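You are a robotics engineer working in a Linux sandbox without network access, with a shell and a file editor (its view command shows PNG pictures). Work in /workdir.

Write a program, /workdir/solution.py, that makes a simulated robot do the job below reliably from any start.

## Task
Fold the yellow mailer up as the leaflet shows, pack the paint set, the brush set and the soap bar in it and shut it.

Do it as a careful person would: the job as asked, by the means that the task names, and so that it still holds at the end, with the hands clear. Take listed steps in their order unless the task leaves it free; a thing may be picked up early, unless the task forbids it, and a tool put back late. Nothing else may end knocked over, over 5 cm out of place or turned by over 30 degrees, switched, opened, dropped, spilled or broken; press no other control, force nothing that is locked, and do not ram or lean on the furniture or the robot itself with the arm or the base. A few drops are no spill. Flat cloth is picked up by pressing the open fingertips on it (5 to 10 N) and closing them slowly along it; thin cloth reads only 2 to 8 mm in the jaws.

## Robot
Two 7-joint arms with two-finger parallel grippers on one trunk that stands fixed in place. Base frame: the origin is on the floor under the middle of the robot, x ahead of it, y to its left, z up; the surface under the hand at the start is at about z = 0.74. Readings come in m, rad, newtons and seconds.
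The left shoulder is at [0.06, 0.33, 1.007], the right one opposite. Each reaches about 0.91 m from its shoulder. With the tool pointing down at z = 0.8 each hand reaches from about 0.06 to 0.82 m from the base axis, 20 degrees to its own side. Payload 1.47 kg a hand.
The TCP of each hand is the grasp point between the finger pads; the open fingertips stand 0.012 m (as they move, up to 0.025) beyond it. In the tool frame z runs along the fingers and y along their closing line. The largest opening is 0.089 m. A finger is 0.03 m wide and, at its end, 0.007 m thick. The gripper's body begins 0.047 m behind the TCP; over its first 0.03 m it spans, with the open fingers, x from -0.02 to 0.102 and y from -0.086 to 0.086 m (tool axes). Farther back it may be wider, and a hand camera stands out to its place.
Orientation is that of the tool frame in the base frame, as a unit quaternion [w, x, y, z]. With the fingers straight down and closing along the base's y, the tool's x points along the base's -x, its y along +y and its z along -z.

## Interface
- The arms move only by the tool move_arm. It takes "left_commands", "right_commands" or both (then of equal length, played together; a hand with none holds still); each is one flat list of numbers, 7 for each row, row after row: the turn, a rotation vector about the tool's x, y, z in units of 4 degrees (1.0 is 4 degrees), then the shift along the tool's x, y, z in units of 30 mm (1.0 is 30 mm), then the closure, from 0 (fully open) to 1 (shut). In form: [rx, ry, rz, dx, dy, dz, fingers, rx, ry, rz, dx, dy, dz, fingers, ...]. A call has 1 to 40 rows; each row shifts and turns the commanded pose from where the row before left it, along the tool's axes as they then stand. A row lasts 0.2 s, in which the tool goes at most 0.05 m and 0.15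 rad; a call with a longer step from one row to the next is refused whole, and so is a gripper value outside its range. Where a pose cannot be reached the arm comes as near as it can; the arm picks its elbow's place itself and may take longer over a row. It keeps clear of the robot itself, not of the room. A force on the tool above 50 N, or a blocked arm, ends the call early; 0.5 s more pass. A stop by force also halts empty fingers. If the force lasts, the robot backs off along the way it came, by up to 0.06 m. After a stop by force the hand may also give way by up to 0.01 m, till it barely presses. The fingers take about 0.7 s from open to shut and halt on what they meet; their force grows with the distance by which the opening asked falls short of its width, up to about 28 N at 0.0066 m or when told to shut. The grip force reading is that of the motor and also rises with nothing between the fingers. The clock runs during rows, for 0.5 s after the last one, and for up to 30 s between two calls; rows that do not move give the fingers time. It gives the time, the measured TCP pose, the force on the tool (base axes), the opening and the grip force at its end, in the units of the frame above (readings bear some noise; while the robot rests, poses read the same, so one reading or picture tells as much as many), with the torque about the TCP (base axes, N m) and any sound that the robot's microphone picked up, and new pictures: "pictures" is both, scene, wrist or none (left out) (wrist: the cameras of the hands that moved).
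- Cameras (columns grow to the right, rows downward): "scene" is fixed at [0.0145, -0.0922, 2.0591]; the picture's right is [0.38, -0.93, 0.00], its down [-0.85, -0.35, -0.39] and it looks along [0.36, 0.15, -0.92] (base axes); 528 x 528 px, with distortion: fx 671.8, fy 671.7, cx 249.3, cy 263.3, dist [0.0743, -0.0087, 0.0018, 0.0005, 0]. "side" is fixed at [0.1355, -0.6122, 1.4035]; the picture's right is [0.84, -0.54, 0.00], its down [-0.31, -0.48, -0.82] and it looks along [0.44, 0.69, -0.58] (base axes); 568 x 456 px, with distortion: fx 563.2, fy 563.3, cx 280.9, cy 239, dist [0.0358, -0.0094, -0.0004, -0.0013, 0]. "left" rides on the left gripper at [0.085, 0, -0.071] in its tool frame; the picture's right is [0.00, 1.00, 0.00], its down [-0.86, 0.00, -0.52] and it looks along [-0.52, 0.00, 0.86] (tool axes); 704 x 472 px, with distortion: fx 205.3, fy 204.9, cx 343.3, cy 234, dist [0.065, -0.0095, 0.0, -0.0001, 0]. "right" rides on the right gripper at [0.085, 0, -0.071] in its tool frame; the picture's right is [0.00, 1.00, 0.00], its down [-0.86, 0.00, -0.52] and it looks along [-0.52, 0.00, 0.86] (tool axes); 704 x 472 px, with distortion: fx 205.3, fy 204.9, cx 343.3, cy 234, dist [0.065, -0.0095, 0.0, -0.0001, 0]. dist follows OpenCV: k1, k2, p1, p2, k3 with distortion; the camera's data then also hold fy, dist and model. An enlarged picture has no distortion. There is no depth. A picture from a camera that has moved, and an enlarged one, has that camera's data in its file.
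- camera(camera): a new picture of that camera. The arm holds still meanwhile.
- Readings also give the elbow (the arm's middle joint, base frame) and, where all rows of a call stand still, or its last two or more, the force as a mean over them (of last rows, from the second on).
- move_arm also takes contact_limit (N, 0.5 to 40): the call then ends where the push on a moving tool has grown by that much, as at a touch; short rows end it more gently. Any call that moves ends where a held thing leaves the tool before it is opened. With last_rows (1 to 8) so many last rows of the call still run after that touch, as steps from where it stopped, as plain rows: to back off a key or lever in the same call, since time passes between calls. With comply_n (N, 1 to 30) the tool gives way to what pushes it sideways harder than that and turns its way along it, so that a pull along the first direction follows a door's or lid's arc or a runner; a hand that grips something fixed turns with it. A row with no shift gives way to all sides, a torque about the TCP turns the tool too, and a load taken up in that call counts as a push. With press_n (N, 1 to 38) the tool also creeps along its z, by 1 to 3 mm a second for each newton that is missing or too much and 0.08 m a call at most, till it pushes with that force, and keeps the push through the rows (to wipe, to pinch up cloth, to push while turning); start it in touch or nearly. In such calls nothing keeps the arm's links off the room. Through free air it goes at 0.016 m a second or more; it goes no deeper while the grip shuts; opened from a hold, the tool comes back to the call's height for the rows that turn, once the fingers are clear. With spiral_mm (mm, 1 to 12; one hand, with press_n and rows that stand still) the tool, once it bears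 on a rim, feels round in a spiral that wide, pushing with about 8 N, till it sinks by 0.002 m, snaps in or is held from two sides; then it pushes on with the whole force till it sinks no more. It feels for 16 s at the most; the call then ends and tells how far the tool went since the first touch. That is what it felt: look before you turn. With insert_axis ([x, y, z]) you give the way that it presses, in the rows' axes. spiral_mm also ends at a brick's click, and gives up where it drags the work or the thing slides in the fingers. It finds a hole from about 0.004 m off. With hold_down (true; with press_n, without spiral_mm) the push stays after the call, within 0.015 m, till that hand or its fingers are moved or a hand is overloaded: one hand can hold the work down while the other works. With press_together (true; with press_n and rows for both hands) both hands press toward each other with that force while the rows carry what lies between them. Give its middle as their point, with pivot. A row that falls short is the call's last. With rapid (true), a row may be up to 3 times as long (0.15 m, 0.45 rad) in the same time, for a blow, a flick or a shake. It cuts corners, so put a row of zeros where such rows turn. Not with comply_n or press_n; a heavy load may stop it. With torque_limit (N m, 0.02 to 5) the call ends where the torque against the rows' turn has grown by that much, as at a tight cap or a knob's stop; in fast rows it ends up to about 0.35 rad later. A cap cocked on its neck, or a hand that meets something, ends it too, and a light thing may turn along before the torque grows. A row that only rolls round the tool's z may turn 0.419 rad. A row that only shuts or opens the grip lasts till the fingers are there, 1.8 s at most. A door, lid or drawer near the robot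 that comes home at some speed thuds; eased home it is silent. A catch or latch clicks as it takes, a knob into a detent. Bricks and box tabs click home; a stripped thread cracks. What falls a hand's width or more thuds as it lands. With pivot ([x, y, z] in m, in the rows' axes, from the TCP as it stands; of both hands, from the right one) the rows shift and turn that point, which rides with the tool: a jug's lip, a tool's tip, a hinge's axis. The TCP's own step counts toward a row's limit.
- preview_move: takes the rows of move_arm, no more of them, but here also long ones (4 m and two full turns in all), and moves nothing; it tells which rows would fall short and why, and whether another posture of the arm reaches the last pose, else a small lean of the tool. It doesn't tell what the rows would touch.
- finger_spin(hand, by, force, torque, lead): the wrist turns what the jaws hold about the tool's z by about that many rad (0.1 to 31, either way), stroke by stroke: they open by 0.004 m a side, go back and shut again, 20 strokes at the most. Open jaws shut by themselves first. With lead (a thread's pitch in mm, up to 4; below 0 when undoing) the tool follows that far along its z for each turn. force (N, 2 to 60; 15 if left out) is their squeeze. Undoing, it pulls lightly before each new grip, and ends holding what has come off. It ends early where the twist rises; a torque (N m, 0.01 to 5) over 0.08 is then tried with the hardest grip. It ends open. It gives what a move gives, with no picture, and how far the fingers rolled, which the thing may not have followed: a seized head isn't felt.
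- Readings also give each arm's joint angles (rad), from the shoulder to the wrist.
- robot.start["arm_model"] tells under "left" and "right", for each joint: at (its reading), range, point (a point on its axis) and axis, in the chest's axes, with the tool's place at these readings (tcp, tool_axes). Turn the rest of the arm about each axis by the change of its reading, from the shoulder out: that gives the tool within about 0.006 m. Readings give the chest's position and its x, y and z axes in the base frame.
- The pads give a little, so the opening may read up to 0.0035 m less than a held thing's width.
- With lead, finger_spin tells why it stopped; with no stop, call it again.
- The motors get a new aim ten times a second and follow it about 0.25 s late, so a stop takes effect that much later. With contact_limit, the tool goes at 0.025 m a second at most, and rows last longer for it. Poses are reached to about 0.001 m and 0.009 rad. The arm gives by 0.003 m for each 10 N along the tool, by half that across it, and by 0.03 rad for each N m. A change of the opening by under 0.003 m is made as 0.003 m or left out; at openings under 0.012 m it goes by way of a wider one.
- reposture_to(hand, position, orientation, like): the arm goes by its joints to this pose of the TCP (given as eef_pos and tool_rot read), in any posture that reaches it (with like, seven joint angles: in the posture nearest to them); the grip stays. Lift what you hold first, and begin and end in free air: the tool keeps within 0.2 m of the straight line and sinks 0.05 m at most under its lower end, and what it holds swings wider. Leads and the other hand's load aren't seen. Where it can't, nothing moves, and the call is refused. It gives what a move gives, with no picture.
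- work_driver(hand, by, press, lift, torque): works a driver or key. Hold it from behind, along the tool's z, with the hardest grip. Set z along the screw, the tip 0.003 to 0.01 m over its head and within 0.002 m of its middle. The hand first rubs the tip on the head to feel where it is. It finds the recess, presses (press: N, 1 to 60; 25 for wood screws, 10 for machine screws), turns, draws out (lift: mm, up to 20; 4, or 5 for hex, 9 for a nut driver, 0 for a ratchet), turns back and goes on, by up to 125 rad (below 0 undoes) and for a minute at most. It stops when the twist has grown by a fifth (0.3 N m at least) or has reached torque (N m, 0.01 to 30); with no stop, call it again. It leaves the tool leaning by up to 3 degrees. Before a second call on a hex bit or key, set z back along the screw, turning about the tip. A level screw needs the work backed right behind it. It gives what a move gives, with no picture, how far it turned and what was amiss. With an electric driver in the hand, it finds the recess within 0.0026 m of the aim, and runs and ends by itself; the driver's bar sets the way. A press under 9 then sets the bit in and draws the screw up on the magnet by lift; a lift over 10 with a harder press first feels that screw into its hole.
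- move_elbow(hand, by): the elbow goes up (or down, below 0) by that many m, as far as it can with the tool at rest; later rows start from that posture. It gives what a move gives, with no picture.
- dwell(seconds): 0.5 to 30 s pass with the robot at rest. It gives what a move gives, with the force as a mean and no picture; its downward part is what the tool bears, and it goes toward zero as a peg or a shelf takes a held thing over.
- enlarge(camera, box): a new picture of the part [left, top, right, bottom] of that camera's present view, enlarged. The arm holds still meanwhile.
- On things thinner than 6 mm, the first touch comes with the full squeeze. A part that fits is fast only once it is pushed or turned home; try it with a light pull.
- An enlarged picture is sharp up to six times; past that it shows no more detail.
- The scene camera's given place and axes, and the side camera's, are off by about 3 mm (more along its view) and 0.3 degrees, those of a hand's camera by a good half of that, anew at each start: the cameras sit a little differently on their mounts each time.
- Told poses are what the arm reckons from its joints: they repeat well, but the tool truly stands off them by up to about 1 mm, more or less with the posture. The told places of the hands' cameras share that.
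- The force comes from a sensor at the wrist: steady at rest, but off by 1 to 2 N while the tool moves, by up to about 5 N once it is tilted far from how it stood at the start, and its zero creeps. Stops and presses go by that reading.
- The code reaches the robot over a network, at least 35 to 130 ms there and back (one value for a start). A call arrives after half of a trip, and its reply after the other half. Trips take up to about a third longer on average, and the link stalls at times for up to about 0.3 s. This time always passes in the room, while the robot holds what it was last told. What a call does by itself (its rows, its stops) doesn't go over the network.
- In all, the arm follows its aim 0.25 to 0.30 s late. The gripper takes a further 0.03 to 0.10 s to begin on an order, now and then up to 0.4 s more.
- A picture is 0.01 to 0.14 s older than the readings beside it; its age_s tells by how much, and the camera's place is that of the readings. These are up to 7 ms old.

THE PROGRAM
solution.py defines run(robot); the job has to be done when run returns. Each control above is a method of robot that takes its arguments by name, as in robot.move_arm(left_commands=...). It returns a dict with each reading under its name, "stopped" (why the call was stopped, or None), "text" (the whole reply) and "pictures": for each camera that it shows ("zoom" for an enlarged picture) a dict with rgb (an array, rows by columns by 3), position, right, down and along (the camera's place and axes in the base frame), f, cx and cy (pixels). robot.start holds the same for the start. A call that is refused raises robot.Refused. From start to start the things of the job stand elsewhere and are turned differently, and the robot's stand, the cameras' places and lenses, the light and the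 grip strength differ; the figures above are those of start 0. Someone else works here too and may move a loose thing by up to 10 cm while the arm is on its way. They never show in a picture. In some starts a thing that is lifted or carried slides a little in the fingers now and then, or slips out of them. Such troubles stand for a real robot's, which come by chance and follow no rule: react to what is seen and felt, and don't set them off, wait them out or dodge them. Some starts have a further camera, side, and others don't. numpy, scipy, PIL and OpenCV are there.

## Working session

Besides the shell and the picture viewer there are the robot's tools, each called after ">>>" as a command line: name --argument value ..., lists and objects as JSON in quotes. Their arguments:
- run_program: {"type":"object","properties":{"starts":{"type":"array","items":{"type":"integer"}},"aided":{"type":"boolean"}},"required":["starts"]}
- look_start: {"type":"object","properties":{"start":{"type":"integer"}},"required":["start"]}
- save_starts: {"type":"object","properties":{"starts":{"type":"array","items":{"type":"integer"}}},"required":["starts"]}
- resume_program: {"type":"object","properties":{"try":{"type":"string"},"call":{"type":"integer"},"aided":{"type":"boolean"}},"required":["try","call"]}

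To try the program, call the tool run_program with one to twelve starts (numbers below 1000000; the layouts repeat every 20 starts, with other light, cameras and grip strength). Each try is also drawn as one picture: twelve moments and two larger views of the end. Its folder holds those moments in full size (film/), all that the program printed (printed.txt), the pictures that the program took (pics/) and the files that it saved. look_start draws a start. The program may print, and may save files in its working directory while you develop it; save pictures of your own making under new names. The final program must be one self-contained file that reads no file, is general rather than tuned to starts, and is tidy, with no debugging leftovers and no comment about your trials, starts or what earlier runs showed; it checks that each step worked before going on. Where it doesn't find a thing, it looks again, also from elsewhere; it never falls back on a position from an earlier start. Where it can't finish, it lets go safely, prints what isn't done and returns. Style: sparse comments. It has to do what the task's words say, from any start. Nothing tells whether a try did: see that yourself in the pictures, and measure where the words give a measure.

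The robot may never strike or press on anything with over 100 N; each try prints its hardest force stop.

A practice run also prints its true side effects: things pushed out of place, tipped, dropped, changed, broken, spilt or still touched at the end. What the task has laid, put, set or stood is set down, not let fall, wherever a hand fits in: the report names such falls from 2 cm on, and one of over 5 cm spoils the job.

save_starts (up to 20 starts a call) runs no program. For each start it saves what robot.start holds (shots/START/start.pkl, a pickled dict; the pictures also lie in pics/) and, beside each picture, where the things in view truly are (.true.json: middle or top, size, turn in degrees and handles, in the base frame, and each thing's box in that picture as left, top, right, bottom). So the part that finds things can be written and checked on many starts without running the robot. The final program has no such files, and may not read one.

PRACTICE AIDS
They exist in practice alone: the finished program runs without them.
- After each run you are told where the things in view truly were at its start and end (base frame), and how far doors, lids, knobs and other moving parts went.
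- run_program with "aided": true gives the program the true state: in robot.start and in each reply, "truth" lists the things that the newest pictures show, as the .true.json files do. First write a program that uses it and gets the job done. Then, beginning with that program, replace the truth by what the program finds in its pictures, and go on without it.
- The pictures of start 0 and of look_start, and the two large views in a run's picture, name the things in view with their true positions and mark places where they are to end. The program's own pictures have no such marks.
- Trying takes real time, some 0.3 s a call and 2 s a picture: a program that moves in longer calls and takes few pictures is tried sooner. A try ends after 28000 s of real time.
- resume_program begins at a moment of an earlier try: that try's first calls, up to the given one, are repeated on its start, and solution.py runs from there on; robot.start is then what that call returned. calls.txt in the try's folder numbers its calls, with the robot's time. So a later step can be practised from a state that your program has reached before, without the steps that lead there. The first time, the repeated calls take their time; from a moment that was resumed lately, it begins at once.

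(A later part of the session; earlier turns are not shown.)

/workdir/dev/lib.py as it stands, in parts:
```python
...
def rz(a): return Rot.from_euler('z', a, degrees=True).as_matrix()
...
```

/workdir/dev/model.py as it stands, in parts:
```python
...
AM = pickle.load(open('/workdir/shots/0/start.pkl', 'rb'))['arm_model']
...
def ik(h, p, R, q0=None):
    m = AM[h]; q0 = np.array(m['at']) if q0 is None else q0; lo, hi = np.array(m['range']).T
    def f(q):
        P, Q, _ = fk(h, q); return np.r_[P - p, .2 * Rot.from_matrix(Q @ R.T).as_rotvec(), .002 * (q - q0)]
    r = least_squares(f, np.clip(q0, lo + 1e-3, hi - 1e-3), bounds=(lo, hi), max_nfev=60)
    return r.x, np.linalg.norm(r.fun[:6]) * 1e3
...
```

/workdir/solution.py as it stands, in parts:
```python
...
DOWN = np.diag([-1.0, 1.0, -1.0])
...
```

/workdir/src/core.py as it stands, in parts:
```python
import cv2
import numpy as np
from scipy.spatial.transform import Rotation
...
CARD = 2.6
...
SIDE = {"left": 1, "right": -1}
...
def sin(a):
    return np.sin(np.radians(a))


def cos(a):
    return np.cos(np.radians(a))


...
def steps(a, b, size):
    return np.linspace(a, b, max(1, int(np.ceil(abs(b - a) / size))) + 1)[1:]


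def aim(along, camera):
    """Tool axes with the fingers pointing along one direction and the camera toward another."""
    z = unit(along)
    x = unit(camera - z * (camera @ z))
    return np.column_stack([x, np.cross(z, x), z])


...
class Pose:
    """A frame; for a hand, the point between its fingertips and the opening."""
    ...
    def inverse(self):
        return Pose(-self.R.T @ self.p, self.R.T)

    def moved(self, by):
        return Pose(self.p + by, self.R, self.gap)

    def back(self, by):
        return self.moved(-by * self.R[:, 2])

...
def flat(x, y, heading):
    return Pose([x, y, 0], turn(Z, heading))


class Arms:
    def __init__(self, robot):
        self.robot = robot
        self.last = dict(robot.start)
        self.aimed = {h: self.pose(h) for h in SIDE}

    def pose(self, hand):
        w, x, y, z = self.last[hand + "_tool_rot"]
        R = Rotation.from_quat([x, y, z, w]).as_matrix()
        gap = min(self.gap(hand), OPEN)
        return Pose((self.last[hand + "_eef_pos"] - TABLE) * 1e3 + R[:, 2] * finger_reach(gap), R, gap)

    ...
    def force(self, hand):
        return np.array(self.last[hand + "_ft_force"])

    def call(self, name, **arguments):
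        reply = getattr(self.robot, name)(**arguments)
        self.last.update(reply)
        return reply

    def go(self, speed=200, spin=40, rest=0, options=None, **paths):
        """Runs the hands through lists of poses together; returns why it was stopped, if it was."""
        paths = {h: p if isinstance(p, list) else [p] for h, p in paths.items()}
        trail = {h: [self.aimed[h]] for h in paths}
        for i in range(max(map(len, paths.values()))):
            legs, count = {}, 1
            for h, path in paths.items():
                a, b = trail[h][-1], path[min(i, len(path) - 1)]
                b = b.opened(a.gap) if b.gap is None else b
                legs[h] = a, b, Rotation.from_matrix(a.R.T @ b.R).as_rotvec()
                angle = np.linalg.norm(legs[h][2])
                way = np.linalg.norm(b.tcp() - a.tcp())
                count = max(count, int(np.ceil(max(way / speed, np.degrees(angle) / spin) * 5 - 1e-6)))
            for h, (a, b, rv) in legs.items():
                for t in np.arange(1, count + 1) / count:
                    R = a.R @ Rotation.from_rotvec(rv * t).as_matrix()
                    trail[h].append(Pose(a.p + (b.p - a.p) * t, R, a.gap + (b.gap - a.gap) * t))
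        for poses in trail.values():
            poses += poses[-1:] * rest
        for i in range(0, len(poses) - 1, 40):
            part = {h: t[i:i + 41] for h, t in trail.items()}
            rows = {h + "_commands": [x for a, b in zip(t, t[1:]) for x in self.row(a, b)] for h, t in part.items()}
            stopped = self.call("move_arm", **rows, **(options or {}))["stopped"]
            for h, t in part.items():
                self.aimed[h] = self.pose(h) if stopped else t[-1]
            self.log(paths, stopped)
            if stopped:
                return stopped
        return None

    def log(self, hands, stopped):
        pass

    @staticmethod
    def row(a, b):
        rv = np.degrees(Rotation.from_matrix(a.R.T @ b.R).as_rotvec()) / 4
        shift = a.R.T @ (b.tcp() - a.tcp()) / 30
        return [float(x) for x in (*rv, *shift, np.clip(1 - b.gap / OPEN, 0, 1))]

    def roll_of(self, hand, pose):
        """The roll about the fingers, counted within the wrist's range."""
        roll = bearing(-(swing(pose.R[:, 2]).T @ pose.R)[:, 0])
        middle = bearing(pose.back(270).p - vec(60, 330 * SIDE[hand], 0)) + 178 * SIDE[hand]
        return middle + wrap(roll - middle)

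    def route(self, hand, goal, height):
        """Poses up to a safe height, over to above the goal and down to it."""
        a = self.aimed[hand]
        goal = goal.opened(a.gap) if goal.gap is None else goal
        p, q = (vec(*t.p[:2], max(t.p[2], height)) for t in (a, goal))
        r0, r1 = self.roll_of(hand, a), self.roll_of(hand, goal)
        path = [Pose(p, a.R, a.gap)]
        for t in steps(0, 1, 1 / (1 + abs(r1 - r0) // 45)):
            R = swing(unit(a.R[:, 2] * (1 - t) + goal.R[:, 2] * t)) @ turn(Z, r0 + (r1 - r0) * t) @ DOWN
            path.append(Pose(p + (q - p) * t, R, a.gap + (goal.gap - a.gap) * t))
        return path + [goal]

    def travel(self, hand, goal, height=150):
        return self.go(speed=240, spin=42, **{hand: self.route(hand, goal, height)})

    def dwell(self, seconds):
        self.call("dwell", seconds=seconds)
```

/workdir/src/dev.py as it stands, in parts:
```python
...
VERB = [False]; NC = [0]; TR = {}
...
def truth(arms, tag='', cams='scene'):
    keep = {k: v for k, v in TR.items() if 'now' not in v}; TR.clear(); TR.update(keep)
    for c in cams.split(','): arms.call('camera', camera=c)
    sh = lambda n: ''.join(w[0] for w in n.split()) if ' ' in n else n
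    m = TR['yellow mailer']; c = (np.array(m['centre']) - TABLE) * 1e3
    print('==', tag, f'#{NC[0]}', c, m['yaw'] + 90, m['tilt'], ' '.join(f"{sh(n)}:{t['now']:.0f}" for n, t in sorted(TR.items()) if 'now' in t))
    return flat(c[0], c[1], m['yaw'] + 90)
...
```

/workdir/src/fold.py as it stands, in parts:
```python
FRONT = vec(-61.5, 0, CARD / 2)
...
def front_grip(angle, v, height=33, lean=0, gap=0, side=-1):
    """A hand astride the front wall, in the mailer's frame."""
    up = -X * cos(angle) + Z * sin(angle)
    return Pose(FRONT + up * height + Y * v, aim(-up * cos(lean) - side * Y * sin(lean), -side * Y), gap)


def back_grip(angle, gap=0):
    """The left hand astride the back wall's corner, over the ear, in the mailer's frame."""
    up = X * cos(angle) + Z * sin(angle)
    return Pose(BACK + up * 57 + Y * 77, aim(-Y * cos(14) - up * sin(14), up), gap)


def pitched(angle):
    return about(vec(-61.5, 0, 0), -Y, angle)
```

>>> run_program --starts '[0]' --aided true

```text
start 0: the program ran to its end; ended at 161 s after 32 calls; force stops 0; side effects: none; picture: runs/018_start0/film.png
truly, at the start (base frame, m): yellow mailer middle [0.45, 0.025, 0.741], turned -92.0 degrees; paint set middle [0.398, 0.343, 0.749], turned -175.0 degrees; yellow mailer inside top [0.454, 0.025, 0.743], turned -92.0 degrees; brush set middle [0.649, -0.24, 0.748], turned -14.0 degrees; soap bar middle [0.6, 0.2, 0.749], turned 167.0 degrees; yellow mailer left wall top middle [0.454, 0.185, 0.741], turned to 0.0 degrees (shut 90.0, open 0.0); yellow mailer left inner wall middle [0.455, 0.219, 0.741], turned to 0.0 degrees (shut 90.0, open 0.0); yellow mailer left outer wall middle [0.453, 0.15, 0.741], turned to 0.0 degrees (shut 90.0, open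 0.0); yellow mailer left front ear middle [0.361, 0.145, 0.741], turned to -0.0 degrees (shut 90.0, open 0.0); yellow mailer right front ear middle [0.354, -0.09, 0.741], turned to -0.0 degrees (shut 90.0, open 0.0); yellow mailer right outer wall middle [0.446, -0.1, 0.741], turned to 0.0 degrees (shut 90.0, open 0.0); yellow mailer right wall top middle [0.445, -0.135, 0.741], turned to 0.0 degrees (shut 90.0, open 0.0); yellow mailer right inner wall middle [0.444, -0.169, 0.741], turned to 0.0 degrees (shut 90.0, open 0.0); yellow mailer left back ear middle [0.545, 0.14, 0.741], turned to 0.0 degrees (shut 90.0, open 0.0); yellow mailer front wall middle [0.357, 0.028, 0.741], turned to 0.0 degrees (shut 90.0, open 0.0); yellow mailer right back ear middle [0.538, -0.095, 0.741], turned to 0.0 degrees (shut 90.0, open 0.0)
truly, at the end (base frame, m): yellow mailer middle [0.465, 0.025, 0.742], turned -91.0 degrees; paint set middle [0.398, 0.343, 0.749], turned -175.0 degrees; yellow mailer inside top [0.469, 0.025, 0.743], turned -91.0 degrees; brush set middle [0.649, -0.24, 0.748], turned -14.0 degrees; soap bar middle [0.6, 0.2, 0.749], turned 167.0 degrees; yellow mailer front wall middle [0.372, 0.026, 0.742], turned to -0.0 degrees (shut 90.0, open 0.0); yellow mailer right front ear middle [0.372, -0.091, 0.742], turned to 0.0 degrees (shut 90.0, open 0.0); yellow mailer right outer wall middle [0.464, -0.1, 0.742], turned to -0.0 degrees (shut 90.0, open 0.0); yellow mailer right wall top middle [0.463, -0.134, 0.742], turned to 0.0 degrees (shut 90.0, open 0.0); yellow mailer left front ear middle [0.374, 0.144, 0.742], turned to 0.0 degrees (shut 90.0, open 0.0); yellow mailer right inner wall middle [0.463, -0.169, 0.742], turned to 0.0 degrees (shut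 90.0, open 0.0); yellow mailer left outer wall middle [0.466, 0.15, 0.742], turned to -0.0 degrees (shut 90.0, open 0.0); yellow mailer back wall middle [0.558, 0.025, 0.742], turned to 0.0 degrees (shut 90.0, open 0.0); yellow mailer right back ear middle [0.556, -0.093, 0.742], turned to 0.0 degrees (shut 90.0, open 0.0); yellow mailer left wall top middle [0.467, 0.185, 0.742], turned to 0.0 degrees (shut 90.0, open 0.0); yellow mailer left back ear middle [0.558, 0.142, 0.742], turned to 0.0 degrees (shut 90.0, open 0.0)
truly, parts that move: yellow mailer left wall top turns from 90 (shut) to 0 (open) degrees: 0 at the start, 0 to 0 on the way, 0 at the end; yellow mailer left inner wall turns from 90 (shut) to 0 (open) degrees: 0 at the start, 0 to 0 on the way, 0 at the end; yellow mailer left outer wall turns from 90 (shut) to 0 (open) degrees: 0 at the start, 0 to 0 on the way, -0 at the end; yellow mailer left front ear turns from 90 (shut) to 0 (open) degrees: -0 at the start, -0 to -0 on the way, 0 at the end; yellow mailer right front ear turns from 90 (shut) to 0 (open) degrees: -0 at the start, -0 to -0 on the way, 0 at the end; yellow mailer right outer wall turns from 90 (shut) to 0 (open) degrees: 0 at the start, 0 to 0 on the way, -0 at the end; yellow mailer right wall top turns from 90 (shut) to 0 (open) degrees: 0 at the start, 0 to 0 on the way, 0 at the end; yellow mailer right inner wall turns from 90 (shut) to 0 (open) degrees: 0 at the start, 0 to 0 on the way, 0 at the end
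50.6 205.6] e[ 27.   90.5 206.7] a97.7 F[-0.1  0.   0. ] T[ 0.  -0.1 -0.1] g70.0 
== dragged #6 [450.  25.   1.] -2.0 0 bw:-0 fw:0 lbe:0 lfe:-0 liw:0 llw:0 low:0 lwt:0 lid:-0 rfe:-0 row:0
 #7 t13 r [340.3 -15.9  27. ] e[-0.6  0.3  0.2] a0.4 F[-0.1  0.6 -1. ] T[-0.8 -0.7 -0.3] g79.9 
 #8 t15 r [356.4 -16.8  -7.8] e[-0.8 -0.   0.7] a0.2 F[-2.1  0.8  2.5] T[-0.5  0.5 -0.3] g83.0 
 #9 t16 r [371.7 -17.5  -0.6] e[-0.2 -0.2  1.5] a0.2 F[-2.1  0.6  2.3] T[-0.6  0.3 -0.2] g81.9 
 #10 t18 r [370.2 -17.7  23.6] e[ 0.5 -0.5 -0.1] a0.1 F[-0.4  0.3 -1.3] T[-0.4 -1.2 -0.1] g56.1 
== 30 #11 [465.  25.   2.] -1.0 0 bw:0 fw:-0 lfe:0 liw:0 low:-0 lwt:0 rbe:0 rfe:0 riw:0 row:-0 rwt:0
 #12 t20 r [384.4 -18.1  43.9] e[ 0.3 -0.3  0.9] a0.1 F[-0.2  0.5 -1. ] T[-0.7 -0.9 -0.3] g27.9 
== 65 #13 [465.  25.   2.] -1.0 0 bw:0 fw:-0 lfe:0 liw:0 low:-0 lwt:0 rbe:0 rfe:0 riw:0 row:-0 rwt:0
 #14 t21 r [372.7 -17.3  31.8] e[-0.4 -0.   0.5] a0.2 F[-0.1  0.3 -1. ] T[-0.4 -0.7 -0.1] g7.5 
 #15 t23 r [372.8 -17.4  31.4] e[-0.3 -0.1  0.2] a0.2 F[-0.1  0.2 -1.2] T[-0.2 -0.8  0. ] g0.0 
 #16 t24 l [423.2 144.3 235.7] e[ 30.8  84.2 206.8] a97.7 F[ 0.  -0.4  0. ] T[ 0.6  0.1 -0.1] g70.0 
 #17 t27 l [173.9 123.2 486.5] e[-273.5 -211.5  235.8] a97.6 F[ 0.4 -0.3  0.1] T[0.6 0.5 0. ] g40.5 
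== gripped #18 [465.  25.   2.] -1.0 0 bw:0 fw:-0 lbe:0 lfe:0 low:-0 lwt:0 rbe:0 rfe:0 riw:0 row:-0 rwt:0
 #19 t28 r [342.7 -25.8  33. ] e[ 0.1 -0.8  0.3] a0.3 F[ 0.   0.4 -1.6] T[-0.7 -0.7 -0.2] g0.0 
 #20 t31 r [380.  -25.1  25.7] e[-0.3 -0.1  0. ] a0.3 F[-0.2 -1.7  1.5] T[ 1.7 -1.6 -2.1] g0.0 
== 136 #21 [465.  25.   2.] -1.0 0 bw:0 fw:-0 lbe:0 lfe:0 low:-0 lwt:0 rbe:0 rfe:0 riw:0 row:-0 rwt:0
[0.16, -0.15, -0.19] [ 0.  -1.6  1.5]
[0.16, -0.17, -0.19] [-0.2 -1.6  1.5]
[0.18, -0.2, -0.22] [-0.3 -1.8  1.7]
[0.16, -0.18, -0.19] [-0.3 -1.6  1.5]
 #26 t154 r [373.  -25.4  31.6] e[-0.  -0.3  0.3] a0.3 F[-0.2 -1.2  1. ] T[ 1.4 -0.9 -1. ] g0.0 
 #27 t156 r [364.5 -25.5  34.7] e[-0.6 -0.5  0.1] a0.2 F[-0.2 -0.5  0.4] T[ 0.7 -0.4 -0.3] g0.0 
 #28 t157 r [359.3 -25.9  35.8] e[-0.2 -0.9  0.1] a0.2 F[-0.1 -0.1  0.2] T[ 0.1 -0.1 -0.1] g0.0 
 #29 t158 r [356.  -25.   35.6] e[-0.5  0.1 -0.2] a0.3 F[-0.4  0.  -0.1] T[-0.1 -0.5  0. ] g0.0 
 #30 t160 r [352.7 -25.   35.7] e[-0.9  0.   0. ] a0.2 F[-0.1  0.  -0.3] T[-0.1 -0.2  0. ] g0.0 
 #31 t161 r [350.6 -25.1  35.9] e[-0.2 -0.1  0.6] a0.1 F[ 0.2  0.3 -0.3] T[-0.3 -0.1 -0.1] g0.0 
== 80 #32 [465.  25.   2.] -1.0 0 bw:0 fw:-0 lbe:0 lfe:0 low:-0 lwt:0 rbe:0 rfe:0 riw:0 row:-0 rwt:0
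```

```bash
cd /workdir; dev/log 018 | head -8; cat runs/018_start0/calls.txt | head -8 | cut -c1-600; ls runs/018_start0 runs/018_start0/film
```

```text
== start #2 [450.  25.   1.] -2.0 0 fw:0 lbe:0 lfe:-0 liw:0 low:0 lwt:0 rbe:0 rfe:-0 riw:0 row:0 rwt:0
 #3 t6 l [407.9 233.3 229.5] e[-70.7 169.3 216.5] a97.6 F[0.2 0.  0.1] T[ 0.   0.2 -0.1] g78.9 
 #4 t7 l [405.9 233.6 224.8] e[-72.4 169.6 225.9] a97.6 F[ 0.  -0.1  0. ] T[ 0.1  0.1 -0.1] g70.0 
 #5 t9 l [419.5 150.6 205.6] e[ 27.   90.5 206.7] a97.7 F[-0.1  0.   0. ] T[ 0.  -0.1 -0.1] g70.0 
== dragged #6 [450.  25.   1.] -2.0 0 bw:-0 fw:0 lbe:0 lfe:-0 liw:0 llw:0 low:0 lwt:0 lid:-0 rfe:-0 row:0
 #7 t13 r [340.3 -15.9  27. ] e[-0.6  0.3  0.2] a0.4 F[-0.1  0.6 -1. ] T[-0.8 -0.7 -0.3] g79.9 
 #8 t15 r [356.4 -16.8  -7.8] e[-0.8 -0.   0.7] a0.2 F[-2.1  0.8  2.5] T[-0.5  0.5 -0.3] g83.0 
 #9 t16 r [371.7 -17.5  -0.6] e[-0.2 -0.2  1.5] a0.2 F[-2.1  0.6  2.3] T[-0.6  0.3 -0.2] g81.9 
1 1.8 s move_arm
2 1.9 s camera
3 5.6 s move_arm
4 6.6 s move_arm
5 9.0 s move_arm
6 9.1 s camera
7 12.9 s move_arm
8 14.6 s move_arm
runs/018_start0:
calls.txt
film
film.png
pics
printed.txt
solution.py

runs/018_start0/film:
00_0s.png
01_2s.png
02_9s.png
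03_15s.png
04_18s.png
05_27s.png
06_27s.png
07_61s.png
08_92s.png
09_123s.png
10_161s.png
11_161s.png
```

```bash
cd /workdir; cat > /tmp/t.py <<'E'
exec(open('/workdir/dev/model.py').read())
print(AM['left'])
for h,y in(('left',.05),('right',-.05)):
  for sg in (1,-1):
    q=None; out=[]
    for yaw in range(0,360,30):
        q,e=ik(h,np.array([.45,y,.85]),rz(sg*yaw)@DOWN,q); out.append((sg*yaw,round(q[6],1),round(e)))
    print(h,[(a,float(b),c) for a,b,c in out])
E
python3 /tmp/t.py; grep -n "left" runs/00[2-9]*/solution.py runs/01[0-5]*/solution.py | grep -i "rz(" | head -5 | cut -c1-250
```

```text
{'at': [0.66445, -0.34715, -0.2625, 2.09422, -0.09006, 1.38492, -2.70805], 'range': [[-3.05433, 3.05433], [-2.02458, 2.05949], [-3.05433, 3.05433], [-0.05236, 3.15905], [-3.05433, 3.05433], [-1.65806, 3.10669], [-3.05433, 3.05433]], 'point': [[0.06, 0.33, 0.0], [0.06, 0.33, 0.0], [-0.0185, 0.3915, 0.2755], [0.0274, 0.3728, 0.2928], [0.3488, 0.2317, 0.3051], [0.3488, 0.2317, 0.3051], [0.4177, 0.1998, 0.2081]], 'axis': [[0.0, 0.0, -1.0], [0.6167, 0.7872, 0.0], [0.2679, -0.2099, -0.9403], [0.4034, 0.9107, -0.0883], [-0.8917, 0.413, 0.1854], [0.4202, 0.9074, 0.0], [0.0005, -0.0003, 1.0]], 'slides': [False, False, False, False, False, False, False], 'tcp': [0.4176, 0.1998, 0.0583], 'tool_axes': [[-1.0, 0.0001, 0.0005], [0.0001, 1.0, 0.0003], [-0.0005, 0.0003, -1.0]]}
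left [(0, -2.5, 0), (30, -2.0, 0), (60, -1.5, 0), (90, -1.0, 0), (120, -0.5, 0), (150, 0.0, 0), (180, 0.5, 0), (210, 1.0, 0), (240, 1.5, 0), (270, 2.0, 0), (300, 2.5, 0), (330, 3.0, 0)]
left [(0, -2.5, 0), (-30, -3.1, 0), (-60, -3.1, 0), (-90, -3.1, 31), (-120, -3.1, 119), (-150, -2.5, 0), (-180, -3.0, 0), (-210, -3.1, 9), (-240, -3.1, 102), (-270, -3.1, 190), (-300, -2.3, 215), (-330, -2.9, 215)]
right [(0, -2.6, 0), (30, -3.1, 0), (60, -3.1, 0), (90, -3.1, 31), (120, -3.1, 119), (150, -2.5, 0), (180, -3.0, 0), (210, -3.1, 9), (240, -3.1, 102), (270, -3.1, 190), (300, -2.3, 215), (330, -2.9, 215)]
right [(0, -2.6, 0), (-30, -2.0, 0), (-60, -1.5, 0), (-90, -1.0, 0), (-120, -0.5, 0), (-150, 0.0, 0), (-180, 0.5, 0), (-210, 1.0, 0), (-240, 1.5, 0), (-270, 2.0, 0), (-300, 2.5, 0), (-330, 3.0, 0)]
runs/008_start2/solution.py:88:    b.move(left=[B.tip(60,200,200,rz(90)@DOWN,0),B.tip(60,100,150,RL,0)],quiet=1,w=.7)
runs/009_start2/solution.py:87:    b.move(left=[B.tip(60,200,200,rz(90)@DOWN,0),B.tip(60,100,150,RL,0)],quiet=1,w=.7)
runs/010_start2/solution.py:91:    b.move(left=[B.tip(60,200,200,rz(90)@DOWN,0),B.tip(60,100,150,RL,0)],quiet=1,w=.7)
runs/011_start2/solution.py:91:    b.move(left=[B.tip(60,200,200,rz(90)@DOWN,0),B.tip(60,100,150,RL,0)],quiet=1,w=.7)
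```

```bash
cd /workdir; python3 - <<'E'
s=open('src/core.py').read()
s=s.replace('''    def roll_of(self, hand, pose):
        """The roll about the fingers, counted within the wrist's range."""''','''    @staticmethod
    def roll_of(hand, pose, wrist=0.0):
        """The roll about the fingers, counted so that the last joint is near the given angle."""''')
s=s.replace("+ 178 * SIDE[hand]","+ (178 + np.degrees(wrist)) * SIDE[hand]")
s=s.replace("r0, r1 = self.roll_of(hand, a), self.roll_of(hand, goal)","r0, r1 = self.roll_of(hand, a, self.last[hand + \"_joint angles\"][6]), self.roll_of(hand, goal)")
open('src/core.py','w').write(s)
E
cat > /tmp/x1.py <<'E'
def run(robot):
    A = Arms(robot); edge = 273
    A.go(left=Pose([350, 330, 300], aim(-Z, -Y)), right=Pose([350, -280, 300], aim(-Z, Y)), speed=240)
    box = truth(A, 'start')
    hold = Pose([25, 40, CARD], aim(-Z - X * .2, X), 70)
    A.travel('left', (box @ hold).moved(Z * 8))
    VERB[0] = True
    A.go(left=(box @ hold).moved(-Z * 3.5), speed=25, rest=1)
    box = flat(edge + 124.5 - 32, 20, 0)
    A.go(left=(box @ hold).moved(-Z * 3.5), speed=60, spin=15, rest=1)
    box = truth(A, 'dragged')
    def scoop(a, push, gap):
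        R = front_grip(65, 0).R; n = X * sin(65) + Z * cos(65)
        rim = FRONT + 63 * (-X * cos(a) + Z * sin(a)) - Y * 45
        return box @ Pose(rim + R[:, 2] * 24 + n * (gap / 2 + push), R, gap)
    A.travel('right', scoop(0, -14, 80).back(40), 120)
    A.go(right=scoop(0, -14, 80), speed=80)
    A.go(right=scoop(0, 2, 80), speed=25)
    A.go(right=[scoop(a, 2, 80 - a * .8) for a in steps(0, 30, 5)], speed=40)
    truth(A, '30')
    A.go(right=[scoop(a, 1, 80 - a * .8) for a in steps(30, 65, 5)], speed=40)
    truth(A, '65')
    A.go(right=box @ front_grip(65, -45, gap=8), speed=30)
    A.go(right=box @ front_grip(65, -45), rest=3)
    A.go(left=A.aimed['left'].moved(Z * 30), speed=60)
    A.travel('left', Pose([450, 330, 250], aim(-Z, X), 40))
    box = truth(A, 'gripped')
    box = flat(edge + 145, 20, 0).moved(Z * 1.5)
    A.go(right=box @ front_grip(65, -45), speed=80)
    A.go(right=[box @ front_grip(a, -45) for a in steps(65, 136, 7)], speed=80)
    truth(A, '136')
    for i in range(4):
        A.dwell(30); print(A.last['right_torque'], A.force('right'))
    VERB[0] = False
    A.go(right=[box @ front_grip(t, -45) for t in steps(136, 80, 7)], speed=80, rest=2)
    truth(A, '80')
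E
./mk < /tmp/x1.py
```

```text
(no output)
```

>>> run_program --starts '[0]' --aided true

```text
start 0: the program ran to its end; ended at 158 s after 27 calls; force stops 0; side effects: kit box front is still touched; picture: runs/019_start0/film.png
truly, at the start (base frame, m): yellow mailer middle [0.45, 0.025, 0.741], turned -92.0 degrees; paint set middle [0.398, 0.343, 0.749], turned -175.0 degrees; yellow mailer inside top [0.454, 0.025, 0.743], turned -92.0 degrees; brush set middle [0.649, -0.24, 0.748], turned -14.0 degrees; soap bar middle [0.6, 0.2, 0.749], turned 167.0 degrees; yellow mailer left wall top middle [0.454, 0.185, 0.741], turned to 0.0 degrees (shut 90.0, open 0.0); yellow mailer left inner wall middle [0.455, 0.219, 0.741], turned to 0.0 degrees (shut 90.0, open 0.0); yellow mailer left outer wall middle [0.453, 0.15, 0.741], turned to 0.0 degrees (shut 90.0, open 0.0); yellow mailer left front ear middle [0.361, 0.145, 0.741], turned to -0.0 degrees (shut 90.0, open 0.0); yellow mailer right front ear middle [0.354, -0.09, 0.741], turned to -0.0 degrees (shut 90.0, open 0.0); yellow mailer right outer wall middle [0.446, -0.1, 0.741], turned to 0.0 degrees (shut 90.0, open 0.0); yellow mailer right wall top middle [0.445, -0.135, 0.741], turned to 0.0 degrees (shut 90.0, open 0.0); yellow mailer right inner wall middle [0.444, -0.169, 0.741], turned to 0.0 degrees (shut 90.0, open 0.0); yellow mailer left back ear middle [0.545, 0.14, 0.741], turned to 0.0 degrees (shut 90.0, open 0.0); yellow mailer front wall middle [0.357, 0.028, 0.741], turned to 0.0 degrees (shut 90.0, open 0.0); yellow mailer right back ear middle [0.538, -0.095, 0.741], turned to 0.0 degrees (shut 90.0, open 0.0)
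truly, at the end (base frame, m): yellow mailer middle [0.421, 0.018, 0.742], turned -90.0 degrees; paint set middle [0.398, 0.343, 0.749], turned -175.0 degrees; yellow mailer inside top [0.425, 0.018, 0.743], turned -90.0 degrees; brush set middle [0.649, -0.24, 0.748], turned -14.0 degrees; soap bar middle [0.6, 0.2, 0.749], turned 167.0 degrees; yellow mailer front wall middle [0.353, 0.018, 0.773], turned to 78.7 degrees (shut 90.0, open 0.0); yellow mailer right front ear middle [0.354, -0.099, 0.772], turned to -0.1 degrees (shut 90.0, open 0.0); yellow mailer right outer wall middle [0.421, -0.107, 0.742], turned to 0.3 degrees (shut 90.0, open 0.0); yellow mailer right wall top middle [0.422, -0.141, 0.742], turned to -0.0 degrees (shut 90.0, open 0.0); yellow mailer left front ear middle [0.352, 0.135, 0.772], turned to -0.1 degrees (shut 90.0, open 0.0); yellow mailer right inner wall middle [0.422, -0.176, 0.742], turned to -0.0 degrees (shut 90.0, open 0.0); yellow mailer back wall middle [0.514, 0.019, 0.742], turned to 0.1 degrees (shut 90.0, open 0.0); yellow mailer left outer wall middle [0.42, 0.143, 0.742], turned to 0.3 degrees (shut 90.0, open 0.0); yellow mailer right back ear middle [0.513, -0.098, 0.742], turned to 0.4 degrees (shut 90.0, open 0.0); yellow mailer left wall top middle [0.42, 0.178, 0.742], turned to -0.0 degrees (shut 90.0, open 0.0); yellow mailer left back ear middle [0.511, 0.136, 0.742], turned to 0.3 degrees (shut 90.0, open 0.0)
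truly, parts that move: yellow mailer left wall top turns from 90 (shut) to 0 (open) degrees: 0 at the start, 0 to 0 on the way, -0 at the end; yellow mailer left inner wall turns from 90 (shut) to 0 (open) degrees: 0 at the start, 0 to 0 on the way, -0 at the end; yellow mailer left outer wall turns from 90 (shut) to 0 (open) degrees: 0 at the start, 0 to 0.9 on the way, 0.3 at the end; yellow mailer left front ear turns from 90 (shut) to 0 (open) degrees: -0 at the start, -0.1 to -0 on the way, -0.1 at the end; yellow mailer right front ear turns from 90 (shut) to 0 (open) degrees: -0 at the start, -0.1 to -0 on the way, -0.1 at the end; yellow mailer right outer wall turns from 90 (shut) to 0 (open) degrees: 0 at the start, 0 to 0.4 on the way, 0.3 at the end; yellow mailer right wall top turns from 90 (shut) to 0 (open) degrees: 0 at the start, 0 to 0 on the way, -0 at the end; yellow mailer right inner wall turns from 90 (shut) to 0 (open) degrees: 0 at the start, 0 to 0 on the way, -0 at the end
== start #2 [450.  25.   1.] -2.0 0 fw:0 lbe:0 lfe:-0 liw:0 low:0 lwt:0 rbe:0 rfe:-0 riw:0 row:0 rwt:0
 #4 t8 l [476.5  63.3   5.4] e[ 0.  -0.9  6.2] a0.3 F[-4.9  1.7 13.2] T[ 1.7 -0.5  0.2] g70.4 
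 #5 t11 l [394.9  59.6   4.3] e[ 4.2 -0.4  5. ] a0.7 F[2.9 0.4 8.1] T[ 0.1 -1.5  0. ] g70.7 
== dragged #6 [386.  19.   1.] 2.0 0 bw:0 fw:0 lbe:0 lfe:0 liw:-0 llw:0 low:0 lwt:-0 lid:-0 rbe:0 row:0
 #7 t14 r [280.1 -29.9  27.2] e[ 0.2 -0.1  0.4] a0.1 F[-0.3  0.5 -1. ] T[-0.5 -1.  -0.2] g79.9 
 #8 t15 r [297.1 -29.6  -8.9] e[ 0.3 -0.4  0.5] a0.1 F[-0.2  0.7 -1. ] T[-0.8 -0.8 -0.3] g79.9 
 #9 t17 r [310.2 -29.8  -2.4] e[-1.1 -1.1  0.3] a0.2 F[-3.3  0.1 -1.9] T[-0.7 -0.7  0. ] g80.2 
 #10 t18 r [306.4 -30.9  22.6] e[-2.3 -2.2 -1.3] a0.5 F[-5.3 -2.5 -3.3] T[-0.3 -1.   1.1] g57.1 
== 30 #11 [389.  19.   6.] 3.0 5 bw:5 fw:15 lbe:0 lfe:0 liw:-0 low:1 lwt:-0 rbe:0 rfe:0 row:0 rwt:0
 #12 t21 r [321.3 -29.7  41.8] e[-1.8 -1.4 -1.2] a0.4 F[-3.4 -1.2 -2.3] T[-1.1 -0.7  0.4] g29.2 
== 65 #13 [391.  19.   3.] 4.0 2 bw:2 fw:56 lbe:0 lfe:0 liw:-0 low:1 lwt:-0 rbe:0 rfe:0 row:0 rwt:0
 #14 t22 r [311.6 -29.2  31.2] e[-0.5 -0.4  0. ] a0.5 F[-2.6 -0.1 -1.9] T[-1.  -0.9  0.1] g7.5 
 #15 t24 r [314.6 -27.6  33.6] e[1.9 1.1 2.4] a1.5 F[ 1.  -0.7  5.1] T[-2.8 -5.4  3.1] g3.7 
 #16 t26 l [389.5  60.6  23.6] e[0. 0. 0.] a0.0 F[0.  0.2 0.2] T[-0.1  0.  -0.1] g69.4 stopped in row 3 (left hand): the held thing left the tool; the commanded pose is now the measured one
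 #17 t29 l [449.7 330.7 249.8] e[-0.3  0.7 -0.3] a0.1 F[ 0.  -0.1  0. ] T[ 0.1 -0.2  0. ] g40.5 
== gripped #18 [391.  19.   2.] 3.0 0 bw:0 fw:63 lbe:0 lfe:0 low:1 lwt:-0 rbe:0 rfe:0 riw:-0 row:0 rwt:-0
 #19 t30 r [344.7 -23.7  35.8] e[1.5 1.4 3. ] a1.4 F[-0.2  0.3 -0.5] T[-1.9 -2.8 -0.5] g2.7 
 #20 t33 r [381.8 -23.2  29.6] e[1.3 2.1 4.4] a1.5 F[-0.2 -1.6  2.4] T[ 1.5 -2.3 -2. ] g2.7 
== 136 #21 [418.  19.   2.] 0.0 1 bw:1 fw:133 lbe:0 lfe:-0 low:0 lwt:-0 rbe:0 rfe:-0 riw:0 row:0 rwt:0
[0.15, -0.21, -0.17] [-0.3 -1.4  1.8]
[0.18, -0.21, -0.2] [-0.4 -1.8  1.8]
[0.14, -0.25, -0.16] [-0.4 -1.4  2. ]
[0.18, -0.22, -0.2] [-0.3 -1.8  2. ]
== 80 #27 [421.  18.   2.] 0.0 0 bw:0 fw:79 lbe:0 lfe:-0 low:0 lwt:-0 rbe:0 rfe:-0 riw:-0 row:0 rwt:-0
```

```bash
cd /workdir; ./mk <<'E'
def run(robot):
    A = Arms(robot); edge = 273
    A.aimed['right'].gap = 0
    box = flat(421, 18, 0)
    VERB[0] = True
    for name, R, gap in (('vert', aim(-Z, X), 70), ('tilt', aim(-Z - X * .2, X), 70), ('shut', aim(-Z, X), 0), ('roll', aim(-Z - Y * .2, X), 0)):
        print(name)
        hold = box @ Pose([110, 30, CARD], R, gap)
        VERB[0] = False
        A.travel('left', hold.moved(Z * 10), 30)
        F0 = A.force('left')
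        A.go(left=hold.moved(-Z * 2.5), speed=25, rest=1)
        for dx in (12, 24):
            A.go(left=hold.moved(-Z * 2.5 + X * dx), speed=25, rest=2); print(A.force('left') - F0, A.force('right'), A.pose('left').p - hold.p)
        A.go(left=A.aimed['left'].moved(Z * 20), speed=60)
    print(A.last['text'])
    A.travel('left', Pose([450, 330, 250], aim(-Z, X), 40))
    truth(A, 'after')
E
```

```text
(no output)
```

>>> resume_program --try "019_start0" --call 26 --aided true

```text
start 0: the program ran to its end; ended at 191 s after 22 calls; force stops 0; side effects: kit box front is still touched; picture: runs/020_start0/film.png
truly, at the start (base frame, m): yellow mailer middle [0.45, 0.025, 0.741], turned -92.0 degrees; paint set middle [0.398, 0.343, 0.749], turned -175.0 degrees; yellow mailer inside top [0.454, 0.025, 0.743], turned -92.0 degrees; brush set middle [0.649, -0.24, 0.748], turned -14.0 degrees; soap bar middle [0.6, 0.2, 0.749], turned 167.0 degrees; yellow mailer left wall top middle [0.454, 0.185, 0.741], turned to 0.0 degrees (shut 90.0, open 0.0); yellow mailer left inner wall middle [0.455, 0.219, 0.741], turned to 0.0 degrees (shut 90.0, open 0.0); yellow mailer left outer wall middle [0.453, 0.15, 0.741], turned to 0.0 degrees (shut 90.0, open 0.0); yellow mailer left front ear middle [0.361, 0.145, 0.741], turned to -0.0 degrees (shut 90.0, open 0.0); yellow mailer right front ear middle [0.354, -0.09, 0.741], turned to -0.0 degrees (shut 90.0, open 0.0); yellow mailer right outer wall middle [0.446, -0.1, 0.741], turned to 0.0 degrees (shut 90.0, open 0.0); yellow mailer right wall top middle [0.445, -0.135, 0.741], turned to 0.0 degrees (shut 90.0, open 0.0); yellow mailer right inner wall middle [0.444, -0.169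, 0.741], turned to 0.0 degrees (shut 90.0, open 0.0); yellow mailer left back ear middle [0.545, 0.14, 0.741], turned to 0.0 degrees (shut 90.0, open 0.0); yellow mailer front wall middle [0.357, 0.028, 0.741], turned to 0.0 degrees (shut 90.0, open 0.0); yellow mailer right back ear middle [0.538, -0.095, 0.741], turned to 0.0 degrees (shut 90.0, open 0.0)
truly, at the end (base frame, m): yellow mailer middle [0.423, 0.018, 0.742], turned -90.0 degrees; paint set middle [0.398, 0.343, 0.749], turned -175.0 degrees; yellow mailer inside top [0.427, 0.018, 0.743], turned -90.0 degrees; brush set middle [0.649, -0.24, 0.748], turned -14.0 degrees; soap bar middle [0.6, 0.2, 0.749], turned 167.0 degrees; yellow mailer front wall middle [0.355, 0.018, 0.773], turned to 78.2 degrees (shut 90.0, open 0.0); yellow mailer right front ear middle [0.355, -0.099, 0.772], turned to -0.1 degrees (shut 90.0, open 0.0); yellow mailer right outer wall middle [0.422, -0.107, 0.742], turned to 0.3 degrees (shut 90.0, open 0.0); yellow mailer right wall top middle [0.422, -0.142, 0.742], turned to -0.0 degrees (shut 90.0, open 0.0); yellow mailer left front ear middle [0.355, 0.136, 0.772], turned to -0.1 degrees (shut 90.0, open 0.0); yellow mailer right inner wall middle [0.422, -0.176, 0.743], turned to -0.0 degrees (shut 90.0, open 0.0); yellow mailer back wall middle [0.516, 0.018, 0.742], turned to 0.2 degrees (shut 90.0, open 0.0); yellow mailer left outer wall middle [0.423, 0.143, 0.742], turned to 0.3 degrees (shut 90.0, open 0.0); yellow mailer right back ear middle [0.514, -0.099, 0.742], turned to 0.4 degrees (shut 90.0, open 0.0); yellow mailer left wall top middle [0.423, 0.178, 0.742], turned to -0.0 degrees (shut 90.0, open 0.0); yellow mailer left back ear middle [0.514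, 0.135, 0.742], turned to 0.3 degrees (shut 90.0, open 0.0)
truly, parts that move: yellow mailer left wall top turns from 90 (shut) to 0 (open) degrees: 0 at the start, 0 to 0 on the way, -0 at the end; yellow mailer left inner wall turns from 90 (shut) to 0 (open) degrees: 0 at the start, 0 to 0 on the way, -0 at the end; yellow mailer left outer wall turns from 90 (shut) to 0 (open) degrees: 0 at the start, 0 to 0.9 on the way, 0.3 at the end; yellow mailer left front ear turns from 90 (shut) to 0 (open) degrees: -0 at the start, -0.1 to -0 on the way, -0.1 at the end; yellow mailer right front ear turns from 90 (shut) to 0 (open) degrees: -0 at the start, -0.1 to -0 on the way, -0.1 at the end; yellow mailer right outer wall turns from 90 (shut) to 0 (open) degrees: 0 at the start, 0 to 0.4 on the way, 0.3 at the end; yellow mailer right wall top turns from 90 (shut) to 0 (open) degrees: 0 at the start, 0 to 0 on the way, -0 at the end; yellow mailer right inner wall turns from 90 (shut) to 0 (open) degrees: 0 at the start, 0 to 0 on the way, -0 at the end
vert
[-2.5 -0.4  4.1] [ 1.1  0.6 -0.6] [12.3 -0.8  0.4]
[-2.3 -0.4  4. ] [ 0.9  0.4 -0.7] [23.9 -0.5  0.6]
tilt
 #8 t172 l [542.7  45.6   6. ] e[0. 0. 0.] a0.0 F[-0.9  1.   2.1] T[-0.1 -0.2 -0.1] g70.0 stopped in row 4 (left hand): the held thing left the tool; the commanded pose is now the measured one
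[-0.9  0.8  2. ] [ 0.1  0.  -0.5] [11.7 -2.4  3.4]
[-6.9 -0.3 10.8] [ 2.1  1.1 -0.3] [22.2 -4.   2.9]
 #10 t174 l [555.2  47.1  19.4] e[0. 0. 0.] a0.0 F[-0.2  0.1  0. ] T[-0.1 -0.2 -0.2] g70.0 stopped in row 2 (left hand): the held thing left the tool; the commanded pose is now the measured one
shut
[-3.  -0.7  4.7] [ 1.   0.  -0.6] [12.  -1.6  0.1]
[-3.3 -0.9  5.6] [ 1.1  0.6 -0.8] [23.6 -1.2  0.4]
roll
[-4.8 -0.1  7.1] [ 2.2  0.3 -0.5] [11.  -1.3  0.7]
[-5.  -0.3  7.3] [ 1.4  0.5 -0.3] [23.4 -1.5  0.6]
clock: 188.6
left_eef_pos: [0.5545, 0.053, 0.7835]
left_tool_rot: [0.097, 0.995, 0.0, 0.001]
left_ft_force: [0.1, -0.2, -0.2]
left_torque: [0.02, 0.02, -0.01]
left_finger_gap: 0.0
left_grip_force: 21.2
left_joint angles: [0.211, 0.538, 0.272, 1.93, 0.066, 0.606, 0.389]
left_elbow: [0.2461, 0.276, 1.2329]
right_eef_pos: [0.3486, -0.0231, 0.802]
right_tool_rot: [0.073, 0.704, 0.703, 0.068]
right_ft_force: [-0.3, 0.3, -0.6]
right_torque: [-0.05, -0.05, -0.02]
right_finger_gap: 0.0027
right_grip_force: 24.7
right_joint angles: [-1.309, -0.148, 2.185, 2.534, -0.099, 0.401, -0.592]
right_elbow: [0.0819, -0.2482, 1.292]
left joints allow a turn about the tool's z of: [4.189, -3.142]
chest position: [-0.0001, 0.0001, 1.0071]
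chest axes: [[1.0, 0.0, 0.0], [0.0, 1.0, 0.0], [0.0, 0.0, 1.0]]
== after #22 [423.  18.   2.] 0.0 0 bw:0 fw:78 lbe:0 lfe:-0 low:0 lwt:-0 rbe:0 rfe:-0 riw:-0 row:0 rwt:-0
```

```bash
cd /workdir; python3 - <<'E'
s=open('src/core.py').read()
old=s[s.index("        for i in range(0, len(poses) - 1, 40):"):s.index("    def log(self")]
new='''        done, total = 0, len(poses) - 1
        while done < total:
            part = {h: [self.aimed[h]] + t[done + 1:done + 41] for h, t in trail.items()}
            rows = {h + "_commands": [x for a, b in zip(t, t[1:]) for x in self.row(a, b)] for h, t in part.items()}
            stopped = self.call("move_arm", **rows, **(options or {}))["stopped"]
            for h, t in part.items():
                self.aimed[h] = t[-1]
            self.log(paths, stopped)
            if not stopped:
                done += 40
                continue
            for h in part:
                self.aimed[h] = self.pose(h)
            lost = re.search(r"row (\\d+) \\((\\w+) hand\\): the held thing left", stopped)
            if not lost or lost[2] in self.holding:
                return stopped
            # Resting fingers that come off the card also count as a lost hold.
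            done += int(lost[1]) - 1
            for h, t in trail.items():
                t[done] = self.aimed[h]
        return None

'''
s=s.replace(old,new).replace("import cv2\n","import re\n\nimport cv2\n").replace("        self.aimed = {h: self.pose(h) for h in SIDE}\n","        self.aimed = {h: self.pose(h) for h in SIDE}\n        self.holding = set()\n")
open('src/core.py','w').write(s)
E
./mk <<'E'
def run(robot):
    A = Arms(robot); edge = 273
    A.aimed['right'].gap = 0
    box = flat(421, 18, 0).moved(Z * 1)
    grip = box.inverse() @ A.aimed['right']; print(grip.p)
    for p in (10, 20, 30, 40):
        A.go(right=[box @ pitched(a) @ grip for a in steps(p - 10, p, 5)], speed=80)
        truth(A, f'pitch{p}')
    m = TR['yellow mailer']; print(m); print(TR.get('back wall'), TR.get('left back ear'))
    VERB[0] = True
    up = box @ pitched(m['tilt'])
    A.travel('left', (up @ back_grip(0, 40)).back(100), 200)
    print(A.last['left_joint angles'])
    A.call('camera', camera='left'); A.call('camera', camera='side')
    A.go(left=up @ back_grip(0, 40), speed=80)
    A.call('camera', camera='left'); truth(A, 'astride', 'side')
    A.go(left=up @ back_grip(0, 0), rest=4)
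    print(A.last['text'])
    truth(A, 'gripped', 'side')
E
```

```text
(no output)
```

>>> resume_program --try "019_start0" --call 26 --aided true

```text
start 0: the program ran to its end; ended at 170 s after 16 calls; force stops 3, the hardest at 75 N; side effects: kit box front is still touched; picture: runs/021_start0/film.png
truly, at the start (base frame, m): yellow mailer middle [0.45, 0.025, 0.741], turned -92.0 degrees; paint set middle [0.398, 0.343, 0.749], turned -175.0 degrees; yellow mailer inside top [0.454, 0.025, 0.743], turned -92.0 degrees; brush set middle [0.649, -0.24, 0.748], turned -14.0 degrees; soap bar middle [0.6, 0.2, 0.749], turned 167.0 degrees; yellow mailer left wall top middle [0.454, 0.185, 0.741], turned to 0.0 degrees (shut 90.0, open 0.0); yellow mailer left inner wall middle [0.455, 0.219, 0.741], turned to 0.0 degrees (shut 90.0, open 0.0); yellow mailer left outer wall middle [0.453, 0.15, 0.741], turned to 0.0 degrees (shut 90.0, open 0.0); yellow mailer left front ear middle [0.361, 0.145, 0.741], turned to -0.0 degrees (shut 90.0, open 0.0); yellow mailer right front ear middle [0.354, -0.09, 0.741], turned to -0.0 degrees (shut 90.0, open 0.0); yellow mailer right outer wall middle [0.446, -0.1, 0.741], turned to 0.0 degrees (shut 90.0, open 0.0); yellow mailer right wall top middle [0.445, -0.135, 0.741], turned to 0.0 degrees (shut 90.0, open 0.0); yellow mailer right inner wall middle [0.444, -0.169, 0.741], turned to 0.0 degrees (shut 90.0, open 0.0); yellow mailer left back ear middle [0.545, 0.14, 0.741], turned to 0.0 degrees (shut 90.0, open 0.0); yellow mailer front wall middle [0.357, 0.028, 0.741], turned to 0.0 degrees (shut 90.0, open 0.0); yellow mailer right back ear middle [0.538, -0.095, 0.741], turned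 to 0.0 degrees (shut 90.0, open 0.0)
truly, at the end (base frame, m): yellow mailer middle [0.42, 0.018, 0.742], turned -89.0 degrees; paint set middle [0.398, 0.343, 0.749], turned -175.0 degrees; yellow mailer inside top [0.424, 0.018, 0.743], turned -89.0 degrees; brush set middle [0.649, -0.24, 0.748], turned -14.0 degrees; soap bar middle [0.6, 0.183, 0.749], turned -178.0 degrees; yellow mailer front wall middle [0.334, 0.017, 0.761], turned to 39.4 degrees (shut 90.0, open 0.0); yellow mailer left lid wing middle [0.604, 0.125, 0.742], turned to 0.2 degrees (shut 90.0, open 0.0); yellow mailer right front ear middle [0.336, -0.1, 0.761], turned to -0.1 degrees (shut 90.0, open 0.0); yellow mailer left back ear middle [0.51, 0.136, 0.742], turned to 0.3 degrees (shut 90.0, open 0.0); yellow mailer right outer wall middle [0.421, -0.107, 0.742], turned to 0.3 degrees (shut 90.0, open 0.0); yellow mailer left wall top middle [0.418, 0.178, 0.742], turned to -0.0 degrees (shut 90.0, open 0.0); yellow mailer left front ear middle [0.334, 0.134, 0.761], turned to -0.1 degrees (shut 90.0, open 0.0); yellow mailer left outer wall middle [0.419, 0.143, 0.742], turned to 0.3 degrees (shut 90.0, open 0.0); yellow mailer lid middle [0.604, 0.02, 0.742], turned to 0.0 degrees (shut 90.0, open 0.0); yellow mailer left inner wall middle [0.418, 0.212, 0.742], turned to -0.0 degrees (shut 90.0, open 0.0); yellow mailer right wall top middle [0.422, -0.142, 0.742], turned to -0.0 degrees (shut 90.0, open 0.0)
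truly, parts that move: yellow mailer left wall top turns from 90 (shut) to 0 (open) degrees: 0 at the start, 0 to 0 on the way, -0 at the end; yellow mailer left inner wall turns from 90 (shut) to 0 (open) degrees: 0 at the start, 0 to 0 on the way, -0 at the end; yellow mailer left outer wall turns from 90 (shut) to 0 (open) degrees: 0 at the start, 0 to 0.3 on the way, 0.3 at the end; yellow mailer left front ear turns from 90 (shut) to 0 (open) degrees: -0 at the start, -0.1 to -0 on the way, -0.1 at the end; yellow mailer right front ear turns from 90 (shut) to 0 (open) degrees: -0 at the start, -0.1 to -0 on the way, -0.1 at the end; yellow mailer right outer wall turns from 90 (shut) to 0 (open) degrees: 0 at the start, 0 to 0.3 on the way, 0.3 at the end; yellow mailer right wall top turns from 90 (shut) to 0 (open) degrees: 0 at the start, 0 to 0 on the way, -0 at the end; yellow mailer right inner wall turns from 90 (shut) to 0 (open) degrees: 0 at the start, 0 to 0 on the way, -0 at the end
e:-0 low:0 lwt:-0 rbe:0 rfe:-0 riw:-0 row:0 rwt:-0
{'name': 'yellow mailer', 'centre': [0.42, 0.018, 0.742], 'size': [0.186, 0.123, 0.003], 'yaw': -89.0, 'tilt': 0, 'foot_top_z': [0.74, 0.744]}
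{'name': 'yellow mailer back wall', 'centre': [0.513, 0.019, 0.742], 'moves': 'turns', 'axis': [0.01, -1.0, 0.0], 'pivot': [0.481, 0.019, 0.742], 'now': -0.4, 'shut_open': [90.0, 0.0]} {'name': 'yellow mailer left back ear', 'centre': [0.51, 0.137, 0.742], 'handles': [[0.506, 0.159, 0.742]], 'moves': 'turns', 'axis': [1.0, 0.01, 0.0], 'pivot': [0.512, 0.109, 0.742], 'now': 0.3, 'shut_open': [90.0, 0.0]}
 #9 t167 l [565.5 192.1  65. ] e[ 2.   0.7 63.3] a1.3 F[-2.8  3.2  4.6] T[3.1 1.1 2.3] g32.0 stopped in row 17 (left hand): the force on the tool passed its limit at 62 N (the readings are from after the
[-0.18, 1.066, -0.096, 1.438, 1.213, 1.888, -1.016]
 #12 t168 l [569.6 179.   57.2] e[29.4 84.2 58.4] a8.4 F[-2.1  3.   4.3] T[3.1 0.1 2.1] g36.4 stopped in row 5 (left hand): the force on the tool passed its limit at 75 N (the readings are from after the 
== astride #14 [420.  19.   2.] 1.0 0 fw:40 lbe:0 lfe:-0 liw:-0 llw:0 low:0 lwt:-0 rfe:-0 riw:-0 row:0 rwt:-0
 #15 t170 l [566.1 148.9  46.6] e[26.  53.9 46.5] a5.6 F[-2.4  1.6  5. ] T[2.5 0.2 1.5] g0.0 stopped in row 3 (left hand): the force on the tool passed its limit at 69 N (the readings are from after the 
clock: 169.5
left_eef_pos: [0.5714, 0.1725, 0.7888]
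left_tool_rot: [0.672, 0.732, -0.093, -0.063]
left_ft_force: [-2.4, 1.6, 5.0]
left_torque: [0.25, 0.02, 0.15]
left_finger_gap: 0.0
left_grip_force: 0.2
left_joint angles: [-0.117, 1.019, -0.059, 1.531, 1.239, 1.738, -1.065]
left_elbow: [0.3349, 0.3659, 1.1161]
right_eef_pos: [0.3112, -0.0244, 0.7805]
right_tool_rot: [0.306, 0.636, 0.64, 0.303]
right_ft_force: [-0.4, 0.2, -2.3]
right_torque: [-0.02, -0.2, 0.0]
right_finger_gap: 0.0027
right_grip_force: 24.9
right_joint angles: [-0.513, -0.895, 1.787, 2.728, -0.724, 0.024, 0.604]
right_elbow: [-0.1198, -0.1699, 1.1812]
left joints allow a turn about the tool's z of: [2.967, -4.014]
chest position: [-0.0003, -0.0001, 1.0071]
chest axes: [[1.0, -0.0001, 0.0002], [0.0001, 1.0, 0.0002], [-0.0002, -0.0002, 1.0]]
stops so far: 3, the hardest at 75 N
stopped in row 3 (left hand): the force on the tool passed its limit at 69 N (the readings are from after the stop); the commanded pose is now the measured one
== gripped #16 [420.  18.   2.] 1.0 0 fw:39 lbe:0 lfe:-0 liw:-0 llw:0 low:0 lwt:-0 lid:0 rfe:-0 row:0 rwt:-0
```

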